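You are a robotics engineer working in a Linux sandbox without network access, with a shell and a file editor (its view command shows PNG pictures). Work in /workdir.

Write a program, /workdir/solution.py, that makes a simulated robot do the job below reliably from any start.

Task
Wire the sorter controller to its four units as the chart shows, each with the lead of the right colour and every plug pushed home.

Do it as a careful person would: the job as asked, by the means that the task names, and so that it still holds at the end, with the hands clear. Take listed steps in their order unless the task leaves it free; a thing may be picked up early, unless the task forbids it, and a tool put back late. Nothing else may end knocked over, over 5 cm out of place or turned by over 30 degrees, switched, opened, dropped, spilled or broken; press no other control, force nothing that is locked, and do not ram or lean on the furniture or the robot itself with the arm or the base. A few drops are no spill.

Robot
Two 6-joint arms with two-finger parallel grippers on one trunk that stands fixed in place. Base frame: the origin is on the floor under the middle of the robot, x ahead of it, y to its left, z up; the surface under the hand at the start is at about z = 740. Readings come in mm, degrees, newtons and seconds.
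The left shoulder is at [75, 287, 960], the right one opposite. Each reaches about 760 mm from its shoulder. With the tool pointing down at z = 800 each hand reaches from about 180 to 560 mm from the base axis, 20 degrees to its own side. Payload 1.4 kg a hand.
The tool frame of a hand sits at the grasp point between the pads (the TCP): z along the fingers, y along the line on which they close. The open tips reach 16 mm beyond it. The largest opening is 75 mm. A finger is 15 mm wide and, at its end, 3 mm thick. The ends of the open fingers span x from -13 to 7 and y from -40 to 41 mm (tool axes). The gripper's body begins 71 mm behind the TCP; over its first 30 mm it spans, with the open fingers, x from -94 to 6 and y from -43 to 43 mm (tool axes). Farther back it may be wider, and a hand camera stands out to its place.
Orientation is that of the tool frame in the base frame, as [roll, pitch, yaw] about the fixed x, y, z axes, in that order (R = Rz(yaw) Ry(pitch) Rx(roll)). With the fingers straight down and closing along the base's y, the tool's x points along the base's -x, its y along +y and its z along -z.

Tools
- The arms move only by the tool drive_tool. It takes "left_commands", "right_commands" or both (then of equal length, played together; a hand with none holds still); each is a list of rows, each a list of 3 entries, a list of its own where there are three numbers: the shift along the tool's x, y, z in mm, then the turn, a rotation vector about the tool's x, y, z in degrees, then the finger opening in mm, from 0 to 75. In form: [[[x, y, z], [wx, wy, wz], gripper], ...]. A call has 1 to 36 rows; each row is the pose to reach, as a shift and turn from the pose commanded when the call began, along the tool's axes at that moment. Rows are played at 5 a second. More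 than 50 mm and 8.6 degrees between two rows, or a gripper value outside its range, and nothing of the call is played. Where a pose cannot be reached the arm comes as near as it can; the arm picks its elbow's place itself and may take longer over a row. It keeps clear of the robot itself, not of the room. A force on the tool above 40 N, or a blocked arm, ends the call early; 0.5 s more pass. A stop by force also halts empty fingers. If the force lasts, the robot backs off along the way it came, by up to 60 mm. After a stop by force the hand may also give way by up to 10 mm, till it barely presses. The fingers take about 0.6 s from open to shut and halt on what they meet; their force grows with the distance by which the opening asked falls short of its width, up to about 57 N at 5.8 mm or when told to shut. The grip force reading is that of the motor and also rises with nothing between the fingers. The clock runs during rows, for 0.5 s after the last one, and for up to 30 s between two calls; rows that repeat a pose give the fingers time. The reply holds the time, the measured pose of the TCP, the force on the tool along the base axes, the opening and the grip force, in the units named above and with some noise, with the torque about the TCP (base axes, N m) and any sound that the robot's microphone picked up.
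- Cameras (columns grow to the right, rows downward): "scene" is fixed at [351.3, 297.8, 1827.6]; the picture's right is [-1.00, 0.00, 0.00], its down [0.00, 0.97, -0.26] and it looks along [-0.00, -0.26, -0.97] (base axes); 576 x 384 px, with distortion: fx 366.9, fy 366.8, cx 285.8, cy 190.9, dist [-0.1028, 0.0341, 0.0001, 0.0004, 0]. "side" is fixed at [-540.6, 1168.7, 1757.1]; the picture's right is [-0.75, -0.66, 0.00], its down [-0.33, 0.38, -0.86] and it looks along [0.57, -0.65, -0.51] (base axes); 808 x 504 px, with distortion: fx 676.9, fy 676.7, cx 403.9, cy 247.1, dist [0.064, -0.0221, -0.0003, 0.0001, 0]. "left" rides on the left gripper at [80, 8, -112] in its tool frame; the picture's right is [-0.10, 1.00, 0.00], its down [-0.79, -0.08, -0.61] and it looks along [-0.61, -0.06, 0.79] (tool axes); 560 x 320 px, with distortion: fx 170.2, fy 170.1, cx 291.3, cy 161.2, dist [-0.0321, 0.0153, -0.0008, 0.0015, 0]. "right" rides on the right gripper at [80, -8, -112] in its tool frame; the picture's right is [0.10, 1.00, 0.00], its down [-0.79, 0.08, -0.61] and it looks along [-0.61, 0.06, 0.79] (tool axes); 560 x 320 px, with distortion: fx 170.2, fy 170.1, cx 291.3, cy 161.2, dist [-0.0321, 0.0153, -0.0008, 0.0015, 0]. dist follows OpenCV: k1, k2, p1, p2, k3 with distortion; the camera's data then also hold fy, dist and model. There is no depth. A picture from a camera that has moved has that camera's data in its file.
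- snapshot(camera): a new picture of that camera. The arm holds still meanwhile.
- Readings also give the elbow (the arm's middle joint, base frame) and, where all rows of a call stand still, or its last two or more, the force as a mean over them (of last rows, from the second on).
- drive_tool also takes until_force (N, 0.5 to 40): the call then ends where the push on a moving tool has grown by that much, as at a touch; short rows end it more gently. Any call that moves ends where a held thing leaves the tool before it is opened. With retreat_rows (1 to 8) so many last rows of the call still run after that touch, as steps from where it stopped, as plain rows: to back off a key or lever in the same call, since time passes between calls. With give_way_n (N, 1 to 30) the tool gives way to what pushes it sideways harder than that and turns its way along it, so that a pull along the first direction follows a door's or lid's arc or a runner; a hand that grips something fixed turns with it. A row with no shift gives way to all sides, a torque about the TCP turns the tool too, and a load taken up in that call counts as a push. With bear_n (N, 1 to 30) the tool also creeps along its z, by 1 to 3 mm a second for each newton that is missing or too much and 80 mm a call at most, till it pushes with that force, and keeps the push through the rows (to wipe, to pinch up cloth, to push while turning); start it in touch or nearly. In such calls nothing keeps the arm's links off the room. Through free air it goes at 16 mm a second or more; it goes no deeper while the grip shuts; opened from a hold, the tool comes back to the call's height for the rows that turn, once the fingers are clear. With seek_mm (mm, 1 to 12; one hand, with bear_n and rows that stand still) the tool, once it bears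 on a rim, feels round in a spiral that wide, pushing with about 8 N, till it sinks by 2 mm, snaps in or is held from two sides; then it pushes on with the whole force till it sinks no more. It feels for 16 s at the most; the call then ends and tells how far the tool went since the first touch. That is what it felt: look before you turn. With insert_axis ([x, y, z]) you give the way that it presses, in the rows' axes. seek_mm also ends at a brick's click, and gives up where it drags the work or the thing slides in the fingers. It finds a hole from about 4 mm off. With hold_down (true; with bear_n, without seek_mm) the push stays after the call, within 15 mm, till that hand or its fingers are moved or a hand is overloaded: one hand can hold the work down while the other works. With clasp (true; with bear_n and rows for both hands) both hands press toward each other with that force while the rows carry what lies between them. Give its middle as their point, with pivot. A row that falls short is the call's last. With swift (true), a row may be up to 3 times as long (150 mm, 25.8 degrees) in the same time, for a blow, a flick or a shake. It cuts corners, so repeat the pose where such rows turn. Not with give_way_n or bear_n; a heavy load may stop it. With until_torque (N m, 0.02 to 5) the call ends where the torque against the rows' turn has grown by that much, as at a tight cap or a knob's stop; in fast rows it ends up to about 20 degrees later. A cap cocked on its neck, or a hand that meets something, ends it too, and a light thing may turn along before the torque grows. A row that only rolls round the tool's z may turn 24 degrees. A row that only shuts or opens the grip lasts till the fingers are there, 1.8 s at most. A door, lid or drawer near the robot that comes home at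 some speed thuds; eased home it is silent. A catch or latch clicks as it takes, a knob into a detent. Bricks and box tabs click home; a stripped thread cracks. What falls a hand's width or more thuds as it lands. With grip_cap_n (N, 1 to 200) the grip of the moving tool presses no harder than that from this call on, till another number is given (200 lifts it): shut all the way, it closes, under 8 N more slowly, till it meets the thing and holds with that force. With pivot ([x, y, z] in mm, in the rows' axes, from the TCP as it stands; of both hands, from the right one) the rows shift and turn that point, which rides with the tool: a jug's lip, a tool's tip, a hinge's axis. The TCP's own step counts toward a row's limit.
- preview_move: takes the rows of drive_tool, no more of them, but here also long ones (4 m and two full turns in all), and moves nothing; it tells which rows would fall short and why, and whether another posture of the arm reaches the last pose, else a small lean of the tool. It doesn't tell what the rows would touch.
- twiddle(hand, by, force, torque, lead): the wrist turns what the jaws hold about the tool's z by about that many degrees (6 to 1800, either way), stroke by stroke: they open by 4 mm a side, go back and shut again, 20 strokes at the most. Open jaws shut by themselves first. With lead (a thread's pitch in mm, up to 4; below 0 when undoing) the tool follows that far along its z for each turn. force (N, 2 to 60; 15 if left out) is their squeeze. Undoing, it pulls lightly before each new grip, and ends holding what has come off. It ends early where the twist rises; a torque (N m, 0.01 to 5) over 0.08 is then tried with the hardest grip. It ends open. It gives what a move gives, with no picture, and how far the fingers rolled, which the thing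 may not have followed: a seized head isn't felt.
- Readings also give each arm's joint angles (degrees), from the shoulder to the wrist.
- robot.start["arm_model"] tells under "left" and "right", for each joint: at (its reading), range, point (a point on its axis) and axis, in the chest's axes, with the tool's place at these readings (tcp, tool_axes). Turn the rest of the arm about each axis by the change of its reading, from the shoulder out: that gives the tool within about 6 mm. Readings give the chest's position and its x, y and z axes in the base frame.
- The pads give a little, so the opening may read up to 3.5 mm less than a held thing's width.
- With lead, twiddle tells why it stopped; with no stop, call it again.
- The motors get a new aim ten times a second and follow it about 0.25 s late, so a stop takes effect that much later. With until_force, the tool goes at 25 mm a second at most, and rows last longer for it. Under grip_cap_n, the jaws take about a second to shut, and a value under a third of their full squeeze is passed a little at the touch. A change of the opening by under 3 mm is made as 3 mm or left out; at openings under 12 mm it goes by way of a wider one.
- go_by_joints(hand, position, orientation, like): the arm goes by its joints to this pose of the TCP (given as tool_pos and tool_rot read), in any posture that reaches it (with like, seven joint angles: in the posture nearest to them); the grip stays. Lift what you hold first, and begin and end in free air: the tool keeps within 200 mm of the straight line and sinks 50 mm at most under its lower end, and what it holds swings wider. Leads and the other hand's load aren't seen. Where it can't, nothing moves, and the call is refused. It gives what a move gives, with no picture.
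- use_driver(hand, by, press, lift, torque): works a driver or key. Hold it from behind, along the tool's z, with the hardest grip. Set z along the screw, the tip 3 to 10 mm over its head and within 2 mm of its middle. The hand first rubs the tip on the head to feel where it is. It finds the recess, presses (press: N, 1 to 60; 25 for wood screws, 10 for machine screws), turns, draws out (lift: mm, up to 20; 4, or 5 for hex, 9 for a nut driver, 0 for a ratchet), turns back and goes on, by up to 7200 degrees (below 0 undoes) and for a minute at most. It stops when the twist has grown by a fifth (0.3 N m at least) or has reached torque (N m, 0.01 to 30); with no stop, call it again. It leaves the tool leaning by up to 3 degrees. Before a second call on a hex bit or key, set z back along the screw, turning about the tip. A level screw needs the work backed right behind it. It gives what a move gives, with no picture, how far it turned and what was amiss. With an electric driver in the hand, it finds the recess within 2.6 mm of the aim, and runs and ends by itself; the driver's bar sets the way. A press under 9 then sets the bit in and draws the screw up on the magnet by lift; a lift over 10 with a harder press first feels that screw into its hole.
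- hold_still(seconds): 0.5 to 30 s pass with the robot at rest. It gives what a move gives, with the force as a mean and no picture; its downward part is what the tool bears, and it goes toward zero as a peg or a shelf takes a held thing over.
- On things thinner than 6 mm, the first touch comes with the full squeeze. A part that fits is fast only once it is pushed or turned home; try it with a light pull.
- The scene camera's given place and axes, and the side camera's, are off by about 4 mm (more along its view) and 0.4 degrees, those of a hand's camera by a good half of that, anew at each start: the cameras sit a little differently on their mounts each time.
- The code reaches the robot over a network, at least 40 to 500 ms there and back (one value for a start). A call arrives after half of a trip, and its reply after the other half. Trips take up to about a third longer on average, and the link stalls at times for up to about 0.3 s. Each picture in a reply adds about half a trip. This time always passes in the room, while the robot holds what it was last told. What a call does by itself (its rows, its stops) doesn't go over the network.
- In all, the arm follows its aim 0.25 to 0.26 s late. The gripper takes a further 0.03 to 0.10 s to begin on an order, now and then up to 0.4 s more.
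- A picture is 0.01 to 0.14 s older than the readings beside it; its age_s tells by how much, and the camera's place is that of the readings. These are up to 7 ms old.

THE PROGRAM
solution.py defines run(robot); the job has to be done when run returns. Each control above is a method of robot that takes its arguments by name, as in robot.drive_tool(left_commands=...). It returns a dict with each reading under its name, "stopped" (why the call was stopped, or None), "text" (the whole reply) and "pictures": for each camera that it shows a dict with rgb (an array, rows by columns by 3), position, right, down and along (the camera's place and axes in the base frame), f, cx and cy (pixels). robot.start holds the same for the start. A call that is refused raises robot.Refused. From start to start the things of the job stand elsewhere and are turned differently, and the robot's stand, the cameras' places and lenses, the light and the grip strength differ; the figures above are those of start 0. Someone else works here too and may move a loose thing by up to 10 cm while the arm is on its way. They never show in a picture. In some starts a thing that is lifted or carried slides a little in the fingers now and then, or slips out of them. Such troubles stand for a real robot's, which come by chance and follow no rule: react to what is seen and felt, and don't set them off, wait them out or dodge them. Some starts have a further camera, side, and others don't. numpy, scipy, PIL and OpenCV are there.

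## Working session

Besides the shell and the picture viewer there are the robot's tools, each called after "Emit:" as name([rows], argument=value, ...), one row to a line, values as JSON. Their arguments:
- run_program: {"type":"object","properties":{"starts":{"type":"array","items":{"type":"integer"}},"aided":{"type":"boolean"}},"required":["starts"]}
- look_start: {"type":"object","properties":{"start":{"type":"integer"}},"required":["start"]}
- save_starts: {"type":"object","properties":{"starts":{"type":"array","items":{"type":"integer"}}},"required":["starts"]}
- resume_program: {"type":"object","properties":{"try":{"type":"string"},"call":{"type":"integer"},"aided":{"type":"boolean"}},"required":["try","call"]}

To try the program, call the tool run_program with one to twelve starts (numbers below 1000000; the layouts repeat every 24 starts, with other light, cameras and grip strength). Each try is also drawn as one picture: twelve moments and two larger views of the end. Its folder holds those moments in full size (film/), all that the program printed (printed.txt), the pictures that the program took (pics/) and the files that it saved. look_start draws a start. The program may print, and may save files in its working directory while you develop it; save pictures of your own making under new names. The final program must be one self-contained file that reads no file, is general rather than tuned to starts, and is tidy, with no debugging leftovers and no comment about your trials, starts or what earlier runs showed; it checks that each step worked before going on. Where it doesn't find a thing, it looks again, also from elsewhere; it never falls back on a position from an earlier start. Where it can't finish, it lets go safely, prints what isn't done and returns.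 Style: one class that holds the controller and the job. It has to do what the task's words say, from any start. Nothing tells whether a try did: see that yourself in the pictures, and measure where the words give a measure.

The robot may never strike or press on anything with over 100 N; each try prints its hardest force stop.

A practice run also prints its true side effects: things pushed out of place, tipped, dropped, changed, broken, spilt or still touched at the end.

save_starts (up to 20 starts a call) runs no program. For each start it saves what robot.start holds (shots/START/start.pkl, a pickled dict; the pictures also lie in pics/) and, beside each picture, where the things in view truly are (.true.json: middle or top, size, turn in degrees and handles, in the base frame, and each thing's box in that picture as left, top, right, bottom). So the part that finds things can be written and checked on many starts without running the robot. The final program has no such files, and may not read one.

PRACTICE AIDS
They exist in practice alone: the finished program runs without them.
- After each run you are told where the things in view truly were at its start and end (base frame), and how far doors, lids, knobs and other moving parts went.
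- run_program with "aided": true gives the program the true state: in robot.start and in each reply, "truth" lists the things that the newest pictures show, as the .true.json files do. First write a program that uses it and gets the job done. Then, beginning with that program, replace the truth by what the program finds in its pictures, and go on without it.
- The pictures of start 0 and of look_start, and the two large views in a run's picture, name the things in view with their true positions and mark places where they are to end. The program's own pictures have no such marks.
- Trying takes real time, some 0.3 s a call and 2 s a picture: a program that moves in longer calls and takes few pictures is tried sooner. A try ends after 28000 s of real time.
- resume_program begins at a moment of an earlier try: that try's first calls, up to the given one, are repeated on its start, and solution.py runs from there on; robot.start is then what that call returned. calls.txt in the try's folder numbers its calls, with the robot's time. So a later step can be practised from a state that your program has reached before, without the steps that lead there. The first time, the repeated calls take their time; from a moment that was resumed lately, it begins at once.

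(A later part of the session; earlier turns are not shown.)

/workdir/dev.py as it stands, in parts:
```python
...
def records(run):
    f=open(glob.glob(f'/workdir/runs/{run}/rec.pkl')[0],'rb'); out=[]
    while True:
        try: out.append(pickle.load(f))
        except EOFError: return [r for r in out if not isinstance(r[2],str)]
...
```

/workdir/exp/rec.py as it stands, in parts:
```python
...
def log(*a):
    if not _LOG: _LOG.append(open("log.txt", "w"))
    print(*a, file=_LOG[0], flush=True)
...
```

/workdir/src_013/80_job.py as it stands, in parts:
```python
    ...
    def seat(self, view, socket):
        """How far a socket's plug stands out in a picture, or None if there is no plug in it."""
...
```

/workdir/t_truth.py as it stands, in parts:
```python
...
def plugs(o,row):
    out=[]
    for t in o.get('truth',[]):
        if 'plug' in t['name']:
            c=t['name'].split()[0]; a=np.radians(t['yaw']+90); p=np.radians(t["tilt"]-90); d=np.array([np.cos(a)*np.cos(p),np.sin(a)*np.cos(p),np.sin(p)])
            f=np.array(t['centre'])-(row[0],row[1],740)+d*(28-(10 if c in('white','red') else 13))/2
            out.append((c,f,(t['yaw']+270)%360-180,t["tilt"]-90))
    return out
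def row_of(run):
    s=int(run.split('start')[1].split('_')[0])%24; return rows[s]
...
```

Emit:
run_program(starts=[69,70,71,72,73,74,75,76,77,78,79,82], aided=true)

```text
start 69: the program ran to its end; ended at 394 s after 235 calls; force stops 0; side effects: none; picture: runs/048_start69/film.png
truly, at the start (base frame, mm): yellow lead middle [402.0, 199.0, 743.0]; yellow plug middle [526.0, 373.0, 747.0], turned -101.0 degrees; yellow plug middle [453.0, -10.0, 747.0], turned -101.0 degrees; red lead middle [423.0, 202.0, 743.0]; red plug middle [525.0, 323.0, 747.0], turned -107.0 degrees; red plug middle [442.0, 45.0, 747.0], turned -107.0 degrees; white lead middle [338.0, -317.0, 742.0]; white plug middle [380.0, -107.0, 747.0], turned -77.0 degrees; white plug middle [466.0, -488.0, 747.0], turned -77.0 degrees; blue lead middle [444.0, -326.0, 743.0]; blue plug middle [477.0, -171.0, 747.0], turned -78.0 degrees; blue plug middle [537.0, -455.0, 747.0], turned -78.0 degrees; hand wheel middle [418.0, 735.0, 748.0], turned -90.0 degrees; scrap tray middle [608.0, 530.0, 755.0], turned -90.0 degrees
truly, at the end (base frame, mm): yellow lead middle [398.0, 116.0, 756.0]; yellow plug middle [525.0, 245.0, 778.0], turned -90.0 degrees; yellow plug middle [525.0, -20.0, 778.0], turned -90.0 degrees; red lead middle [443.0, 9.0, 764.0]; red plug middle [524.0, 140.0, 778.0], turned -90.0 degrees; red plug middle [523.0, -120.0, 777.0], turned -90.0 degrees; white lead middle [397.0, -100.0, 756.0]; white plug middle [524.0, 30.0, 778.0], turned -90.0 degrees; white plug middle [523.0, -230.0, 777.0], turned -90.0 degrees; blue lead middle [449.0, -202.0, 759.0]; blue plug middle [525.0, -70.0, 778.0], turned -90.0 degrees; blue plug middle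 [525.0, -335.0, 778.0], turned -90.0 degrees; bearing ball middle [447.0, -663.0, 761.0], turned -90.0 degrees; sorting cup middle [543.0, -585.0, 762.0], turned -90.0 degrees; bearing ball middle [489.0, -663.0, 761.0], turned -90.0 degrees; hand wheel middle [418.0, 735.0, 748.0], turned -90.0 degrees
All eight plugs are home.

start 70: the program ran to its end; ended at 543 s after 336 calls; force stops 0; side effects: none; picture: runs/048_start70/film.png
truly, at the start (base frame, mm): yellow lead middle [305.0, 229.0, 711.0]; yellow plug middle [392.0, 409.0, 750.0], turned -93.0 degrees; yellow plug middle [373.0, 22.0, 750.0], turned -111.0 degrees; red lead middle [485.0, 258.0, 743.0]; red plug middle [476.0, 100.0, 747.0], turned -117.0 degrees; white lead middle [392.0, -253.0, 743.0]; white plug middle [423.0, -28.0, 747.0], turned -74.0 degrees; white plug middle [532.0, -402.0, 747.0], turned -74.0 degrees; blue lead middle [396.0, -225.0, 743.0]; blue plug middle [477.0, -88.0, 747.0], turned -96.0 degrees; blue plug middle [444.0, -376.0, 747.0], turned -96.0 degrees
truly, at the end (base frame, mm): yellow lead middle [399.0, 162.0, 755.0]; yellow plug middle [525.0, 295.0, 778.0], turned -91.0 degrees; yellow plug middle [525.0, 30.0, 778.0], turned -90.0 degrees; red lead middle [444.0, 60.0, 765.0]; red plug middle [524.0, 190.0, 778.0], turned -90.0 degrees; red plug middle [524.0, -70.0, 778.0], turned -90.0 degrees; white lead middle [398.0, -72.0, 757.0]; white plug middle [524.0, 80.0, 778.0], turned -90.0 degrees; white plug middle [523.0, -180.0, 778.0], turned -90.0 degrees; blue lead middle [449.0, -152.0, 758.0]; blue plug middle [525.0, -20.0, 778.0], turned -91.0 degrees; blue plug middle [525.0, -285.0, 778.0], turned -90.0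 degrees; bearing ball middle [447.0, -613.0, 761.0], turned -90.0 degrees; bearing ball middle [489.0, -613.0, 761.0], turned -90.0 degrees; bearing ball middle [447.0, -655.0, 761.0], turned -90.0 degrees; sorting cup middle [543.0, -535.0, 762.0], turned -90.0 degrees
All eight plugs are home.

start 71: the program ran to its end; ended at 558 s after 266 calls; force stops 0; side effects: none; picture: runs/048_start71/film.png
truly, at the start (base frame, mm): yellow lead middle [347.0, 209.0, 743.0]; yellow plug middle [416.0, 412.0, 747.0], turned -84.0 degrees; yellow plug middle [455.0, 24.0, 747.0], turned -84.0 degrees; red lead middle [365.0, 206.0, 743.0]; red plug middle [387.0, 362.0, 747.0], turned -75.0 degrees; red plug middle [464.0, 83.0, 747.0], turned -75.0 degrees; white lead middle [320.0, -221.0, 743.0]; white plug middle [418.0, -31.0, 747.0], turned -93.0 degrees; white plug middle [396.0, -420.0, 747.0], turned -93.0 degrees; blue lead middle [433.0, -277.0, 743.0]; blue plug middle [445.0, -119.0, 747.0], turned -70.0 degrees; blue plug middle [542.0, -392.0, 747.0], turned -70.0 degrees; bearing ball middle [397.0, -613.0, 761.0], turned -90.0 degrees; bearing ball middle [439.0, -613.0, 761.0], turned -90.0 degrees; bearing ball middle [397.0, -655.0, 761.0], turned -90.0 degrees; sorting cup middle [493.0, -535.0, 762.0], turned -90.0 degrees
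truly, at the end (base frame, mm): yellow lead middle [348.0, 166.0, 755.0]; yellow plug middle [476.0, 295.0, 778.0], turned -90.0 degrees; yellow plug middle [475.0, 30.0, 778.0], turned -90.0 degrees; red lead middle [395.0, 60.0, 763.0]; red plug middle [474.0, 190.0, 778.0], turned -90.0 degrees; red plug middle [473.0, -70.0, 777.0], turned -89.0 degrees; white lead middle [347.0, -49.0, 757.0]; white plug middle [474.0, 80.0, 778.0], turned -91.0 degrees; white plug middle [474.0, -180.0, 778.0], turned -90.0 degrees; blue lead middle [399.0, -153.0, 759.0]; blue plug middle [475.0, -20.0, 778.0], turned -90.0 degrees; blue plug middle [475.0, -285.0, 778.0], turned -90.0 degrees; bearing ball middle [397.0, -613.0, 761.0], turned -90.0 degrees; sorting cup middle [493.0, -535.0, 762.0], turned -90.0 degrees; bearing ball middle [439.0, -613.0, 761.0], turned -90.0 degrees; bearing ball middle [397.0, -655.0, 761.0], turned -90.0 degrees
All eight plugs are home.

start 72: the program ran to its end; ended at 593 s after 365 calls; force stops 0; side effects: none; picture: runs/048_start72/film.png
truly, at the start (base frame, mm): yellow lead middle [353.0, 197.0, 743.0]; yellow plug middle [455.0, 386.0, 747.0], turned -94.0 degrees; yellow plug middle [429.0, -3.0, 747.0], turned -94.0 degrees; red lead middle [392.0, 200.0, 743.0]; red plug middle [458.0, 343.0, 747.0], turned -91.0 degrees; red plug middle [451.0, 53.0, 747.0], turned -91.0 degrees; white lead middle [414.0, -306.0, 743.0]; white plug middle [458.0, -80.0, 747.0], turned -78.0 degrees; white plug middle [538.0, -462.0, 747.0], turned -78.0 degrees; blue lead middle [430.0, -294.0, 743.0]; blue plug middle [530.0, -171.0, 747.0], turned -105.0 degrees; blue plug middle [454.0, -451.0,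 747.0], turned -105.0 degrees; scrap tray middle [558.0, 530.0, 755.0], turned -90.0 degrees; hand wheel middle [368.0, 735.0, 748.0], turned -90.0 degrees
truly, at the end (base frame, mm): yellow lead middle [350.0, 112.0, 755.0]; yellow plug middle [476.0, 245.0, 778.0], turned -90.0 degrees; yellow plug middle [475.0, -20.0, 778.0], turned -90.0 degrees; red lead middle [392.0, 10.0, 768.0]; red plug middle [472.0, 140.0, 778.0], turned -89.0 degrees; red plug middle [473.0, -120.0, 777.0], turned -90.0 degrees; white lead middle [349.0, -120.0, 755.0]; white plug middle [474.0, 30.0, 778.0], turned -91.0 degrees; white plug middle [474.0, -230.0, 778.0], turned -90.0 degrees; blue lead middle [400.0, -203.0, 759.0]; blue plug middle [475.0, -70.0, 778.0], turned -90.0 degrees; blue plug middle [475.0, -335.0, 778.0], turned -90.0 degrees; sorting cup middle [493.0, -585.0, 762.0], turned -90.0 degrees; bearing ball middle [397.0, -663.0, 761.0], turned -90.0 degrees; bearing ball middle [439.0, -663.0, 761.0], turned -90.0 degrees; bearing ball middle [397.0, -705.0, 761.0], turned -90.0 degrees
All eight plugs are home.

start 73: the program ran to its end; ended at 490 s after 296 calls; force stops 0; side effects: none; picture: runs/048_start73/film.png
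truly, at the start (base frame, mm): yellow lead middle [309.0, 313.0, 716.0]; yellow plug middle [405.0, 492.0, 749.0], turned -95.0 degrees; yellow plug middle [371.0, 103.0, 750.0], turned -112.0 degrees; red lead middle [442.0, 374.0, 743.0]; red plug middle [548.0, 491.0, 747.0], turned -109.0 degrees; red plug middle [454.0, 217.0, 747.0], turned -109.0 degrees; white lead middle [463.0, -142.0, 743.0]; white plug middle [510.0, 67.0, 747.0], turned -79.0 degrees; white plug middle [587.0, -316.0, 747.0], turned -79.0 degrees; blue lead middle [510.0, -148.0, 743.0]; blue plug middle [502.0, 14.0, 747.0], turned -63.0 degrees; blue plug middle [635.0, -243.0, 747.0], turned -63.0 degrees; bearing ball middle [447.0, -513.0, 761.0], turned -90.0 degrees; bearing ball middle [447.0, -555.0, 761.0], turned -90.0 degrees; bearing ball middle [489.0, -513.0, 761.0], turned -90.0 degrees; ball rest middle [468.0, -555.0, 747.0], turned -90.0 degrees
truly, at the end (base frame, mm): yellow lead middle [398.0, 264.0, 755.0]; yellow plug middle [525.0, 395.0, 778.0], turned -90.0 degrees; yellow plug middle [526.0, 130.0, 778.0], turned -90.0 degrees; red lead middle [443.0, 160.0, 767.0]; red plug middle [524.0, 290.0, 778.0], turned -90.0 degrees; red plug middle [523.0, 30.0, 777.0], turned -90.0 degrees; white lead middle [396.0, 44.0, 755.0]; white plug middle [524.0, 180.0, 778.0], turned -90.0 degrees; white plug middle [523.0, -80.0, 777.0], turned -90.0 degrees; blue lead middle [448.0, -57.0, 758.0]; blue plug middle [525.0, 80.0, 778.0], turned -90.0 degrees; blue plug middle [525.0, -185.0, 778.0], turned -90.0 degrees; bearing ball middle [447.0, -513.0, 761.0], turned -90.0 degrees; bearing ball middle [447.0, -555.0, 761.0], turned -90.0 degrees; bearing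 ball middle [489.0, -513.0, 761.0], turned -90.0 degrees; bearing ball middle [447.0, -597.0, 761.0], turned -90.0 degrees
All eight plugs are home.

start 74: the program ran to its end; ended at 449 s after 255 calls; force stops 0; side effects: none; picture: runs/048_start74/film.png
truly, at the start (base frame, mm): yellow lead middle [332.0, 160.0, 743.0]; yellow plug middle [441.0, 344.0, 747.0], turned -96.0 degrees; yellow plug middle [400.0, -44.0, 747.0], turned -96.0 degrees; red lead middle [387.0, 143.0, 743.0]; red plug middle [447.0, 289.0, 747.0], turned -89.0 degrees; red plug middle [452.0, -1.0, 747.0], turned -89.0 degrees; white lead middle [304.0, -298.0, 713.0]; white plug middle [404.0, -121.0, 749.0], turned -97.0 degrees; white plug middle [355.0, -509.0, 752.0], turned -115.0 degrees; blue lead middle [394.0, -271.0, 743.0]; blue plug middle [498.0, -151.0, 747.0], turned -107.0 degrees; blue plug middle [413.0, -429.0, 747.0], turned -107.0 degrees
truly, at the end (base frame, mm): yellow lead middle [398.0, 61.0, 756.0]; yellow plug middle [526.0, 195.0, 778.0], turned -90.0 degrees; yellow plug middle [525.0, -70.0, 778.0], turned -90.0 degrees; red lead middle [443.0, -41.0, 767.0]; red plug middle [524.0, 90.0, 778.0], turned -90.0 degrees; red plug middle [523.0, -170.0, 777.0], turned -89.0 degrees; white lead middle [397.0, -150.0, 757.0]; white plug middle [524.0, -20.0, 778.0], turned -90.0 degrees; white plug middle [523.0, -280.0, 778.0], turned -90.0 degrees; blue lead middle [449.0, -252.0, 759.0]; blue plug middle [525.0, -120.0, 778.0], turned -90.0 degrees; blue plug middle [525.0, -385.0, 778.0], turned -90.0 degrees; hand wheel middle [418.0, 685.0, 748.0], turned -90.0 degrees; sorting cup middle [543.0, -635.0, 762.0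], turned -90.0 degrees; bearing ball middle [447.0, -713.0, 761.0], turned -90.0 degrees; scrap tray middle [608.0, 480.0, 755.0], turned -90.0 degrees
All eight plugs are home.

start 75: the program ran to its end; ended at 442 s after 236 calls; force stops 0; side effects: none; picture: runs/048_start75/film.png
truly, at the start (base frame, mm): yellow lead middle [304.0, 208.0, 743.0]; yellow plug middle [350.0, 418.0, 747.0], turned -78.0 degrees; yellow plug middle [433.0, 37.0, 747.0], turned -78.0 degrees; red lead middle [355.0, 263.0, 743.0]; red plug middle [424.0, 405.0, 747.0], turned -93.0 degrees; red plug middle [411.0, 115.0, 747.0], turned -93.0 degrees; white lead middle [248.0, -222.0, 707.0]; white plug middle [294.0, -14.0, 755.0], turned -67.0 degrees; white plug middle [346.0, -398.0, 749.0], turned -84.0 degrees; blue lead middle [317.0, -152.0, 743.0]; blue plug middle [417.0, -29.0, 747.0], turned -105.0 degrees; blue plug middle [341.0, -309.0, 747.0], turned -105.0 degrees
truly, at the end (base frame, mm): yellow lead middle [353.0, 186.0, 758.0]; yellow plug middle [475.0, 295.0, 779.0], turned -90.0 degrees; yellow plug middle [476.0, 30.0, 778.0], turned -90.0 degrees; red lead middle [393.0, 61.0, 766.0]; red plug middle [473.0, 190.0, 778.0], turned -91.0 degrees; red plug middle [474.0, -70.0, 778.0], turned -90.0 degrees; white lead middle [349.0, -62.0, 755.0]; white plug middle [474.0, 80.0, 778.0], turned -90.0 degrees; white plug middle [474.0, -180.0, 778.0], turned -90.0 degrees; blue lead middle [399.0, -153.0, 759.0]; blue plug middle [475.0, -20.0, 778.0], turned -90.0 degrees; blue plug middle [475.0, -285.0, 779.0], turned -90.0 degrees; bearing ball middle [397.0, -613.0, 761.0], turned -90.0 degrees; sorting cup middle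 [493.0, -535.0, 762.0], turned -90.0 degrees; bearing ball middle [439.0, -613.0, 761.0], turned -90.0 degrees; bearing ball middle [397.0, -655.0, 761.0], turned -90.0 degrees
All eight plugs are home.

start 76: the program ran to its end; ended at 576 s after 288 calls; force stops 0; side effects: none; picture: runs/048_start76/film.png
truly, at the start (base frame, mm): yellow lead middle [381.0, 174.0, 743.0]; yellow plug middle [494.0, 357.0, 747.0], turned -98.0 degrees; yellow plug middle [425.0, -31.0, 747.0], turned -98.0 degrees; red lead middle [331.0, 134.0, 744.0]; red plug middle [340.0, 292.0, 747.0], turned -70.0 degrees; red plug middle [437.0, 17.0, 747.0], turned -71.0 degrees; white lead middle [263.0, -258.0, 728.0]; white plug middle [379.0, -80.0, 747.0], turned -96.0 degrees; white plug middle [318.0, -466.0, 749.0], turned -104.0 degrees; blue lead middle [387.0, -294.0, 743.0]; blue plug middle [417.0, -138.0, 747.0], turned -77.0 degrees; blue plug middle [483.0, -420.0, 747.0], turned -77.0 degrees
truly, at the end (base frame, mm): yellow lead middle [348.0, 122.0, 755.0]; yellow plug middle [476.0, 245.0, 778.0], turned -90.0 degrees; yellow plug middle [476.0, -20.0, 778.0], turned -90.0 degrees; red lead middle [393.0, 10.0, 768.0]; red plug middle [474.0, 140.0, 778.0], turned -90.0 degrees; red plug middle [474.0, -120.0, 778.0], turned -89.0 degrees; white lead middle [346.0, -104.0, 755.0]; white plug middle [474.0, 30.0, 778.0], turned -90.0 degrees; white plug middle [474.0, -230.0, 778.0], turned -90.0 degrees; blue lead middle [399.0, -203.0, 758.0]; blue plug middle [475.0, -70.0, 778.0], turned -90.0 degrees; blue plug middle [475.0, -335.0, 778.0], turned -90.0 degrees; sorting cup middle [493.0, -585.0, 762.0], turned -90.0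 degrees; bearing ball middle [397.0, -663.0, 761.0], turned -90.0 degrees; bearing ball middle [439.0, -663.0, 761.0], turned -90.0 degrees; scrap tray middle [558.0, 530.0, 755.0], turned -90.0 degrees
All eight plugs are home.

start 77: the program ran to its end; ended at 430 s after 246 calls; force stops 0; side effects: none; picture: runs/048_start77/film.png
truly, at the start (base frame, mm): yellow lead middle [458.0, 245.0, 743.0]; yellow plug middle [589.0, 415.0, 747.0], turned -103.0 degrees; yellow plug middle [498.0, 43.0, 747.0], turned -97.0 degrees; red lead middle [408.0, 224.0, 744.0]; red plug middle [416.0, 380.0, 747.0], turned -72.0 degrees; red plug middle [513.0, 100.0, 747.0], turned -76.0 degrees; white lead middle [314.0, -193.0, 727.0]; white plug middle [396.0, 2.0, 748.0], turned -87.0 degrees; white plug middle [400.0, -387.0, 747.0], turned -92.0 degrees; blue lead middle [519.0, -259.0, 743.0]; blue plug middle [602.0, -125.0, 747.0], turned -99.0 degrees; blue plug middle [563.0, -412.0, 747.0], turned -98.0 degrees; hand wheel middle [418.0, 785.0, 748.0], turned -90.0 degrees; scrap tray middle [608.0, 580.0, 755.0], turned -90.0 degrees
truly, at the end (base frame, mm): yellow lead middle [399.0, 173.0, 754.0]; yellow plug middle [525.0, 295.0, 778.0], turned -90.0 degrees; yellow plug middle [525.0, 30.0, 778.0], turned -90.0 degrees; red lead middle [444.0, 60.0, 763.0]; red plug middle [524.0, 190.0, 778.0], turned -90.0 degrees; red plug middle [524.0, -70.0, 778.0], turned -90.0 degrees; white lead middle [396.0, -52.0, 756.0]; white plug middle [523.0, 79.0, 777.0], turned -88.0 degrees; white plug middle [524.0, -180.0, 778.0], turned -90.0 degrees; blue lead middle [449.0, -152.0, 759.0]; blue plug middle [525.0, -20.0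, 778.0], turned -90.0 degrees; blue plug middle [525.0, -285.0, 778.0], turned -90.0 degrees; bearing ball middle [447.0, -613.0, 761.0], turned -90.0 degrees; bearing ball middle [489.0, -613.0, 761.0], turned -90.0 degrees; bearing ball middle [447.0, -655.0, 761.0], turned -90.0 degrees; sorting cup middle [543.0, -535.0, 762.0], turned -90.0 degrees
All eight plugs are home.

start 78: the program ran to its end; ended at 447 s after 243 calls; force stops 1, the hardest at 40 N; side effects: none; picture: runs/048_start78/film.png
truly, at the start (base frame, mm): yellow lead middle [382.0, 256.0, 744.0]; yellow plug middle [441.0, 459.0, 747.0], turned -84.0 degrees; yellow plug middle [493.0, 78.0, 747.0], turned -80.0 degrees; red lead middle [386.0, 250.0, 744.0]; red plug middle [447.0, 382.0, 747.0], turned -100.0 degrees; red plug middle [465.0, 120.0, 747.0], turned -79.0 degrees; white lead middle [315.0, -177.0, 729.0]; white plug middle [389.0, 21.0, 748.0], turned -85.0 degrees; white plug middle [410.0, -367.0, 747.0], turned -89.0 degrees; blue lead middle [408.0, -162.0, 743.0]; blue plug middle [495.0, -29.0, 747.0], turned -99.0 degrees; blue plug middle [448.0, -315.0, 747.0], turned -99.0 degrees; bearing ball middle [447.0, -563.0, 761.0], turned -90.0 degrees; bearing ball middle [447.0, -605.0, 761.0], turned -90.0 degrees; bearing ball middle [489.0, -563.0, 761.0], turned -90.0 degrees; ball rest middle [468.0, -605.0, 747.0], turned -90.0 degrees
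truly, at the end (base frame, mm): yellow lead middle [428.0, 214.0, 756.0]; yellow plug middle [526.0, 345.0, 778.0], turned -90.0 degrees; yellow plug middle [525.0, 79.0, 778.0], turned -87.0 degrees; red lead middle [446.0, 113.0, 762.0]; red plug middle [524.0, 240.0, 778.0], turned -90.0 degrees; red plug middle [523.0, -20.0, 777.0], turned -90.0 degrees; white lead middle [397.0, 1.0, 755.0]; white plug middle [524.0, 130.0, 778.0], turned -90.0 degrees; white plug middle [523.0, -130.0, 777.0], turned -89.0 degrees; blue lead middle [449.0, -103.0, 758.0]; blue plug middle [525.0, 30.0, 778.0], turned -90.0 degrees; blue plug middle [525.0, -235.0, 778.0], turned -90.0 degrees; bearing ball middle [447.0, -563.0, 761.0], turned -90.0 degrees; bearing ball middle [447.0, -605.0, 761.0], turned -90.0 degrees; bearing ball middle [489.0, -563.0, 761.0], turned -90.0 degrees; bearing ball middle [489.0, -605.0, 761.0], turned -90.0 degrees
All eight plugs are home.

start 79: the program ran to its end; ended at 655 s after 333 calls; force stops 0; side effects: none; picture: runs/048_start79/film.png
truly, at the start (base frame, mm): yellow lead middle [379.0, 231.0, 744.0]; yellow plug middle [496.0, 415.0, 747.0], turned -99.0 degrees; yellow plug middle [432.0, 30.0, 747.0], turned -99.0 degrees; red lead middle [357.0, 239.0, 743.0]; red plug middle [391.0, 393.0, 747.0], turned -79.0 degrees; red plug middle [446.0, 108.0, 747.0], turned -79.0 degrees; white lead middle [293.0, -195.0, 743.0]; white plug middle [412.0, -17.0, 747.0], turned -100.0 degrees; white plug middle [346.0, -402.0, 747.0], turned -100.0 degrees; blue lead middle [407.0, -260.0, 743.0]; blue plug middle [430.0, -103.0, 747.0], turned -74.0 degrees; blue plug middle [509.0, -382.0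, 747.0], turned -74.0 degrees
truly, at the end (base frame, mm): yellow lead middle [383.0, 176.0, 758.0]; yellow plug middle [475.0, 295.0, 778.0], turned -91.0 degrees; yellow plug middle [475.0, 30.0, 778.0], turned -90.0 degrees; red lead middle [394.0, 62.0, 764.0]; red plug middle [474.0, 190.0, 778.0], turned -90.0 degrees; red plug middle [473.0, -70.0, 778.0], turned -92.0 degrees; white lead middle [347.0, -56.0, 755.0]; white plug middle [474.0, 80.0, 778.0], turned -90.0 degrees; white plug middle [474.0, -180.0, 778.0], turned -89.0 degrees; blue lead middle [399.0, -153.0, 759.0]; blue plug middle [475.0, -20.0, 778.0], turned -90.0 degrees; blue plug middle [475.0, -285.0, 779.0], turned -90.0 degrees; bearing ball middle [397.0, -613.0, 761.0], turned -90.0 degrees; sorting cup middle [493.0, -535.0, 762.0], turned -90.0 degrees; bearing ball middle [439.0, -613.0, 761.0], turned -90.0 degrees; bearing ball middle [397.0, -655.0, 761.0], turned -90.0 degrees
All eight plugs are home.

start 82: the program ran to its end; ended at 691 s after 366 calls; force stops 0; side effects: none; picture: runs/048_start82/film.png
truly, at the start (base frame, mm): yellow lead middle [331.0, 230.0, 744.0]; yellow plug middle [404.0, 431.0, 747.0], turned -85.0 degrees; yellow plug middle [435.0, 43.0, 747.0], turned -87.0 degrees; red lead middle [330.0, 236.0, 744.0]; red plug middle [407.0, 376.0, 747.0], turned -94.0 degrees; red plug middle [376.0, 84.0, 748.0], turned -97.0 degrees; white lead middle [399.0, -204.0, 743.0]; white plug middle [450.0, 4.0, 747.0], turned -80.0 degrees; white plug middle [520.0, -380.0, 747.0], turned -80.0 degrees; blue lead middle [369.0, -274.0, 744.0]; blue plug middle [436.0, -131.0, 747.0], turned -92.0 degrees; blue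 plug middle [431.0, -420.0, 747.0], turned -91.0 degrees
truly, at the end (base frame, mm): yellow lead middle [383.0, 124.0, 760.0]; yellow plug middle [475.0, 295.0, 778.0], turned -90.0 degrees; yellow plug middle [475.0, 29.0, 778.0], turned -89.0 degrees; red lead middle [395.0, 61.0, 760.0]; red plug middle [474.0, 190.0, 778.0], turned -90.0 degrees; red plug middle [473.0, -70.0, 777.0], turned -90.0 degrees; white lead middle [361.0, -71.0, 764.0]; white plug middle [472.0, 79.0, 778.0], turned -88.0 degrees; white plug middle [474.0, -180.0, 778.0], turned -90.0 degrees; blue lead middle [426.0, -149.0, 776.0]; blue plug middle [475.0, -21.0, 778.0], turned -87.0 degrees; blue plug middle [475.0, -285.0, 778.0], turned -91.0 degrees; bearing ball middle [397.0, -613.0, 761.0], turned -90.0 degrees; sorting cup middle [493.0, -535.0, 762.0], turned -90.0 degrees; bearing ball middle [439.0, -613.0, 761.0], turned -90.0 degrees; bearing ball middle [397.0, -655.0, 761.0], turned -90.0 degrees
All eight plugs are home.
```

```bash
cd /workdir; python3 sm.py '048*'
```

```text
048_start69 15BX ok, 
 43 D: rX SWEEP w15.2 f f p22! 75A ok, 98CX ok, 124GATES ok, 148SENSOR ok, 181COUNTER ok, 206BELT ok, 
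END 394.3 [] Counter() Counter({'B': 0, 'D': 0, 'A': 0, 'C': 0, 'GATES': 0, 'SENSOR': 0, 'COUNTER': 0, 'BELT': 0})
048_start70 
 14 shift GATES: l[38,1,34,0,-12] SWEEP- 
 39 shift GATES: l[38,1,30,-2,-12] w14.9 put[-28,350 
 55 B: l w18.5 SWEEP w19.3 w19.3 
 81 B: l w19.3 SWEEP w19.4 w14.9 put[-28,20 113C ok, 136DX ok, 160A ok, 
 184 COUNTER: r w15.1 pitch16 put[-28,-290 204BELT ok, 228B ok, 251SENSOR ok, 275GATES ok, 
 303 COUNTER: r w15.1 f p22 f f p22 p27! 
END 542.8 [] Counter({'B': 2, 'GATES': 1, 'COUNTER': 1}) Counter({'GATES': 2, 'B': 0, 'C': 0, 'D': 0, 'A': 0, 'COUNTER': 0, 'BELT': 0, 'SENSOR': 0})
048_start71 14B ok, 37D[38,1,26,2,0] ok, 
 62 A: lX SWEEP w14.6 f f f f f f f f f p22 f put[-28,75 109C ok, 
 134 A: l w15.1 pitch-6 f p22! 157GATES ok, 182SENSOR ok, 210COUNTER ok, 237BELT ok, 
END 557.5 [] Counter({'A': 1}) Counter({'B': 0, 'D': 0, 'A': 0, 'C': 0, 'GATES': 0, 'SENSOR': 0, 'COUNTER': 0, 'BELT': 0})
048_start72 
 13 shift C: haul right 5 pinch3.1 28B ok, 51D ok, 
 74 A: haul right 11 pinch3.1 
 89 C: r w14.8 f p22 p27 seatC,2.3,0.60,1.00 
 111 push again C: w14.6 p22! 
 126 A: l[38,1,34,0,12] SWEEP- 
 151 A: 
 151 unplug B: w15.0 p-14! HEARD(pop) p-21! put[-28,120 seatB,2.0,0.15,-1.00 169A[38,1,26,-2,0] ok, 196GATES[38,0,34,0,0] ok, 
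 220 B: lX w15.1 pitch-7 f p22 p27! seatA,4.2,0.64,1.00 
 242 push again A: w15.0 p22 p27 p31 258SENSOR ok, 
 282 BELT: haul right 15 pinch3.5 299BELT ok, 
 323 COUNTER: r w14.8 f p22 p27 seatCOUNTER,5.7,0.88,0.00 
 345 push again COUNTER: w14.8 p22! 
END 592.9 [] Counter({'A': 1}) Counter({'C': 1, 'B': 0, 'D': 0, 'A': 0, 'GATES': 0, 'SENSOR': 0, 'BELT': 0, 'COUNTER': 0})
048_start73 14B ok, 
 40 shift COUNTER: haul right 3 pinch3.2 56A ok, 79C[38,1,30,-2,0] ok, 103D ok, 128GATES ok, 154SENSOR ok, 
 181 COUNTER: r w14.8 pitch-11 f p22 p27 seatCOUNTER,7.9,0.58,0.00 
 207 push again COUNTER: w14.8 p22 p27 p31 seatCOUNTER,5.0,0.68,0.00 
 221 push again COUNTER: w14.8 p22! 
 235 BELT: r[38,1,30,-2,12] w14.8 pitch-9 f p22 p27 seatBELT,6.2,0.59,1.00 
 261 push again BELT: w14.8 p22 p27 p31 seatBELT,4.8,0.59,1.00 
 275 push again BELT: w15.2 p22 p27! seatBELT,4.8,0.54,1.00 
END 490.0 [] Counter() Counter({'COUNTER': 1, 'B': 0, 'A': 0, 'C': 0, 'D': 0, 'GATES': 0, 'SENSOR': 0, 'BELT': 0})
048_start74 
 13 shift BELT: r[31,0,34,0,0] w15.1 put[-28,-415 29B ok, 53C ok, 78D ok, 102A ok, 
 125 COUNTER: r w15.1 pitch13 put[-28,-290 146GATES ok, 169SENSOR ok, 197BELT ok, 
 220 COUNTER: r w15.1 f p22 f f p22 p27! 
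END 449.3 [] Counter({'COUNTER': 1}) Counter({'BELT': 1, 'B': 0, 'C': 0, 'D': 0, 'A': 0, 'COUNTER': 0, 'GATES': 0, 'SENSOR': 0})
048_start75 
 13 A: r[12,0,34,0,0] w15.2 put[-28,-120 29C ok, 54B ok, 79A[38,1,26,-2,0] ok, 102DX ok, 126COUNTER[38,0,30,2,0] ok, 150BELT ok, 176GATES ok, 201SENSOR[38,0,34,0,0] ok, 
END 442.0 [] Counter() Counter({'A': 0, 'C': 0, 'B': 0, 'D': 0, 'COUNTER': 0, 'BELT': 0, 'GATES': 0, 'SENSOR': 0})
048_start76 
 13 shift BELT: r[12,0,34,0,0] w15.2 put[-28,-425 29B[38,1,30,0,0] ok, 54C ok, 
 78 D: haul left 18 pinch4.1 
 95 A: l w15.2 f p22! seatB,1.7,0.74,1.00 
 116 push again B: w14.8 p22 p27 p31 
 133 D: r w14.8 f p22! seatD,1.3,0.86,1.00 
 154 push again D: w14.8 p22 p27 p31 173GATES ok, 196SENSOR ok, 
 221 COUNTER: r[38,1,30,0,0] w14.8 f p22 p27 seatCOUNTER,4.7,0.85,0.00 
 243 push again COUNTER: w14.8 p22! 259BELT ok, 
END 575.4 [] Counter() Counter({'BELT': 1, 'B': 0, 'C': 0, 'D': 0, 'A': 0, 'GATES': 0, 'SENSOR': 0, 'COUNTER': 0})
048_start77 
 13 C: haul right 17 pinch0.0 pinch0.0 pinch0.0 
 31 C: haul right 15 pinch3.2 47B ok, 70D ok, 95A ok, 120C ok, 144GATES ok, 168SENSOR ok, 194COUNTER ok, 217BELT ok, 
END 430.1 [] Counter({'C': 1}) Counter({'C': 0, 'B': 0, 'D': 0, 'A': 0, 'GATES': 0, 'SENSOR': 0, 'COUNTER': 0, 'BELT': 0})
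048_start78 16B ok, 39C ok, 63D ok, 86A ok, 109GATES ok, 
 133 SENSOR: l w15.1 pitch5 f f f STOP(stopped in row 6 (left hand)) p22 p16 STOP(stopped in row 9 (left hand)) p27 p16 
 160 push again SENSOR: w14.8 p22! 
 175 COUNTER: r[38,1,30,0,0] w14.8 f p22 p27 seatCOUNTER,4.8,0.83,0.00 
 197 push again COUNTER: w14.8 p22! 
 211 BELT: r w15.1 pitch9 f p22 STOP(stopped in row 9 (right hand) p27! p16! 
END 446.7 [] Counter() Counter({'B': 0, 'C': 0, 'D': 0, 'A': 0, 'GATES': 0, 'SENSOR': 0, 'COUNTER': 0, 'BELT': 0})
048_start79 14B ok, 38D ok, 
 69 A: lX SWEEP 
 97 A: lX SWEEP w14.8 f p22! 
 129 C: r w14.8 f p22 p27 seatC,3.6,0.76,1.00 
 151 push again C: w14.8 p22! seatB,2.9,0.69,1.00 
 163 push again B: w14.8 p22 p27 p31 181SENSOR ok, 
 205 COUNTER: r w14.8 pitch-6 f f p22 p27! 230BELT ok, 
 256 GATES: l w15.2 f p22 p27! seatB,2.0,0.68,1.00 
 286 push again B: w15.2 p22 p27 p31 seatB,2.4,0.70,1.00 
 309 push again B: w14.8 p22 p27 p31 
END 654.7 [] Counter({'A': 1}) Counter({'B': 0, 'D': 0, 'A': 0, 'C': 0, 'SENSOR': 0, 'COUNTER': 0, 'BELT': 0, 'GATES': 0})
048_start82 16A ok, 
 42 B: r[38,1,30,0,0] SWEEP w14.7 f p22! 
 74 D: l[38,1,34,0,-12]X w15.0 put[-28,-75 
 99 D: r w15.0 pitch-7 f f p22 f f p22 f f f p22 f f p22 f put[-28,-75 140CX ok, 
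 164 D: haul right 5 pinch3.1 179COUNTER ok, 
 204 BELT: r[31,0,26,2,-12] 
 210 D: rX w14.7 pitch-8 f p22 f f p22 p27 seatD,3.5,0.08,-1.00 
 242 shift GATES: l[12,0,34,0,0] w15.0 put[-28,185 260SENSOR ok, 287BELT[31,0,30,0,-12] ok, 313GATES ok, 337DX ok, 
END 690.7 [] Counter({'D': 3, 'BELT': 1}) Counter({'GATES': 1, 'A': 0, 'B': 0, 'D': 0, 'C': 0, 'COUNTER': 0, 'BELT': 0, 'SENSOR': 0})
```

```bash
cd /workdir && cat > t_depth2.py <<'EOF'
"""true depth of seated plugs over time against the measured one"""
from t_truth import *
SO={"SENSOR": 290.0, "GATES": 185.0, "A": 75.0, "B": 25.0, "C": -25.0, "D": -75.0, "BELT": -185.0, "COUNTER": -290.0}
def seats(o,row):
    out={}
    for c,f,a,p in plugs(o,row):
        for s,y in SO.items():
            if abs(f[1]-y)<4 and abs(f[2]-38)<3 and f[0]>-10: out[s]=(round(float(-f[0]),1),round(a),round(p))
    return out
if __name__=='__main__':
    run,s=sys.argv[1:3]; R=records(run); row=row_of(run); last=None
    M={int(l.split()[0]):' '.join(l.split()[3:6]) for l in open(f'runs/{run}/log.txt') if f' seat {s} ' in l}
    for n,(name,kw,o) in enumerate(R):
        if isinstance(o,str): continue
        t=seats(o,row).get(s)
        if (t and t!=last) or n in M or (o.get('heard') and t!=last): print(n,t,o.get('heard') or '',M.get(n,''),end=' ; ')
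        last=t or last
    print()
EOF
python3 t_depth2.py 048_start72 GATES; python3 t_depth2.py 048_start82 A; python3 t_depth2.py 048_start79 B;python3 t_depth2.py 048_start76 B; python3 t_depth2.py 048_start72 A; python3 t_depth2.py 048_start73 BELT
```

```text
212 (9.0, 1, -2)   ; 213 (1.0, 0, -1) snap  ; 218 (1.0, 0, -1)  0.3 0.90 1.00 ; 230 (2.0, 2, -2)   ; 231 (2.0, 1, -2)   ; 235 (2.0, 1, -1)   ; 256 (2.0, 1, -1)  1.0 0.74 1.00 ; 364 (2.0, 1, -1)  1.1 0.92 1.00 ; 
31 (8.0, -1, 1)   ; 32 (-0.0, 0, 0) snap  ; 37 (-0.0, 0, 0)  -0.3 0.89 1.00 ; 48 (0.0, 0, 1)   ; 69 (0.0, 0, 1)  -0.3 0.85 1.00 ; 86 (0.0, -1, 1)   ; 88 (1.2, 11, -2)   ; 90 (1.2, 12, -1)   ; 92 (2.2, 11, -1)   ; 94 (2.2, 12, -1)   ; 95 (2.2, 11, -1)   ; 96 (2.0, 3, 0)   ; 109 (2.1, 9, -2)   ; 115 (2.1, 10, -2)   ; 117 (2.1, 10, -1)   ; 123 (2.1, 9, -1)   ; 125 (2.1, 10, -1)   ; 134 (2.1, 9, -1)   ; 138 (2.0, 3, 0)   ; 220 (2.0, 2, 0)   ; 347 (2.0, 2, 1)   ; 
30 (3.5, 0, 1)   ; 31 (-0.5, 0, 1) snap  ; 32 (0.5, 0, 1)   ; 36 (0.5, 0, 1)  -0.5 0.77 1.00 ; 64 (0.5, 0, 1)  -0.6 0.77 1.00 ; 126 (0.5, 0, 1)  -0.3 0.87 1.00 ; 151 (0.5, 0, 1)  -0.5 0.65 1.00 ; 163 (0.5, 0, 1)  2.9 0.69 1.00 ; 171 (0.5, -1, 1)   ; 172 (-0.5, -1, 0)   ; 176 (-0.5, 0, 1)   ; 179 (-0.5, 0, 1)  -0.8 0.66 1.00 ; 193 (0.5, 0, 0)   ; 283 (0.5, 0, 0)  2.0 0.68 1.00 ; 294 (0.5, 1, 1)   ; 295 (-0.5, 0, 0)   ; 300 (0.5, 0, -1)   ; 302 (0.5, 0, -1)  -0.9 0.82 1.00 ; 306 (0.5, 0, -1)  2.4 0.70 1.00 ; 318 (-0.5, -1, -1)   ; 322 (-0.5, 0, 0)   ; 323 (0.5, 0, -1)   ; 325 (0.5, 0, -1)  -1.0 0.78 1.00 ; 329 (0.5, 0, -1)  -1.2 0.58 1.00 ; 
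47 (-0.5, 0, 0) snap  ; 52 (-0.5, 0, 0)  -0.1 0.88 1.00 ; 76 (-0.5, 0, 0)  -0.2 0.84 1.00 ; 91 (1.7, -13, 0)   ; 92 (2.5, -6, 0)   ; 116 (2.5, -6, 0)  1.7 0.74 1.00 ; 122 (2.5, 1, 1)   ; 123 (0.5, 0, 1)   ; 124 (-0.5, 0, 1)   ; 125 (-0.5, 0, 0)   ; 130 (-0.5, 0, 0)  -0.4 0.74 1.00 ; 284 (-0.5, 0, 0)  0.2 0.85 1.00 ; 
183 (9.0, 0, 0)   ; 184 (8.0, -1, 2)   ; 185 (0.0, 0, 2) snap  ; 186 (0.0, 0, 1)   ; 190 (0.0, 0, 1)  0.3 0.78 1.00 ; 242 (0.0, 0, 1)  4.2 0.64 1.00 ; 248 (0.0, -2, 0)   ; 249 (0.0, -1, -1)   ; 250 (0.0, -1, 0)   ; 256 (0.0, -1, 0)  -0.5 0.74 1.00 ; 361 (0.0, -1, 0)  -0.2 0.95 1.00 ; 
254 (8.1, -1, 10)   ; 255 (7.1, 0, 10)   ; 256 (6.1, 0, 9)   ; 258 (6.1, 1, 7)   ; 261 (6.1, 1, 7)  6.2 0.59 1.00 ; 267 (6.1, -2, 8)   ; 268 (5.1, 0, 7)   ; 272 (5.0, 1, 4)   ; 275 (5.0, 1, 4)  4.8 0.59 1.00 ; 281 (5.0, -1, 5)   ; 282 (4.0, -1, 5)   ; 283 (1.0, 0, 4) snap  ; 288 (1.0, 0, 4)  4.8 0.54 1.00 ; 290 (1.0, 0, 4)  1.1 0.56 1.00 ; 
```

```bash
cd /workdir && tail -22 runs/048_start82/log.txt | cut -c1-150; cat > t_seat2.py <<'EOF'
from t_depth2 import *
out=[]
for f in sorted(sum([glob.glob(f'runs/{p}/log.txt') for p in sys.argv[1:]],[])):
    run=f.split('/')[1]; R=records(run); row=row_of(run); T=[]; cur={}
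    for name,kw,o in R:
        if not isinstance(o,str): cur={**cur,**seats(o,row)}
        T.append(cur)
    for l in open(f):
        w=l.split()
        if len(w)>5 and w[1]=='seat' and w[2] in T[int(w[0])] and float(w[5])>-.5: out.append((run,int(w[0]),w[2],float(w[3]),float(w[4]),*T[int(w[0])][w[2]]))
pickle.dump(out,open('v/seat.pkl','wb'))
for s in SO:
    print(s,end=': ')
    for t in sorted({round(o[5]*2)/2 for o in out if o[2]==s and o[5]<3.2}):
        m=[o[3] for o in out if o[2]==s and round(o[5]*2)/2==t]; print(t,len(m),np.percentile(m,[5,50,95]).round(1),end='  ')
    print()
EOF
python3 t_seat2.py '025*' '031*' '038*' '048*'
```

```text
337 == connect D 637.6
337 pick {'hand': 'right', 'tilt': 38, 'slant': 1, 'opening': 34, 'aside': 0, 'lift': 0, 'roll': 0, 'crossed': np.True_} 0.23
340    follow 0.67 [-74.0 -66.2 6.5][24.5 0.2 -0.4]0.77 [-73.3 -65.5 6.2][25.2 0.6 0.8]0.79 1.77
342    follow 0.65 [-73.5 -66.1 6.5][24.7 0.4 -0.5]0.73 [-72.4 -65.6 6.1][24.3 0.7 -0.2]0.75 1.73
344    miss [-0.7 0.8 0.5] [-1.4, -0.8, 0.8]
345    shut 14.7 56.7
346    grip [0.6 0.0 0.2] [0.0 -1.1 -0.0] 0.68 tip [-22.7 -1.0 -6.8] row 0.69
346    suits [10.1 31.0 78.7]
348    grip [0.2 -0.0 0.3] [-0.1 -1.4 0.0] 0.81 tip [-22.7 -0.5 -7.7] row 0.62
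348    suits [11.3 30.1 80.2]
349    trim [-0.6 -2.1 -1.4]
352    feel 0 [-1.8 -0.6 -1.2] [0.4 1.7 0.3]
353    heard snap
353    push 22 0 [9.9 -0.7 0.0] {'snap'}
358    seat C -0.3 0.86 1.00 row 0.69
358    seat D 0.4 0.72 0.20 row 0.69
358    seat BELT -0.6 0.65 1.00 row 0.69
360    seat BELT -0.2 0.69 1.00 row 0.71
360    seat COUNTER -0.2 0.76 0.00 row 0.71
365    seat SENSOR -0.1 0.91 1.00 row 0.72
365    seat GATES 0.3 0.88 1.00 row 0.72
END 690.7 [] Counter({'D': 3, 'BELT': 1}) Counter({'GATES': 1, 'A': 0, 'B': 0, 'D': 0, 'C': 0, 'COUNTER': 0, 'BELT': 0, 'SENSOR': 0})
SENSOR: -0.5 54 [-0.9 -0.2  0.2]  0.5 50 [-0.8 -0.2  0.9]  2.5 1 [0.9 0.9 0.9]  
GATES: 0.0 87 [-0.7  0.1  0.5]  1.0 17 [0.2 0.5 0.8]  2.0 2 [1.  1.  1.1]  
A: 0.0 108 [-0.7 -0.   0.5]  1.0 17 [-0.   0.3  0.8]  3.0 4 [1.6 2.4 3.1]  
B: -0.5 48 [-0.8 -0.3  0.3]  0.5 156 [-0.8 -0.1  0.7]  2.5 1 [1.7 1.7 1.7]  
C: -0.5 15 [-0.7 -0.5  0.1]  0.5 148 [-0.4  0.1  0.7]  2.5 3 [2.  2.3 2.8]  
D: 0.0 56 [-0.5 -0.1  0.3]  1.0 63 [-0.5  0.3  0.8]  2.0 3 [0.9 1.3 1.3]  3.0 1 [2.9 2.9 2.9]  
BELT: 0.0 52 [-0.6 -0.1  0.5]  1.0 49 [-0.5  0.5  1.1]  
COUNTER: -0.5 4 [-0.4 -0.2  0.2]  0.5 125 [-0.8 -0.1  0.6]  1.5 10 [0.5 0.8 1.3]  2.5 1 [0.9 0.9 0.9]  
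```

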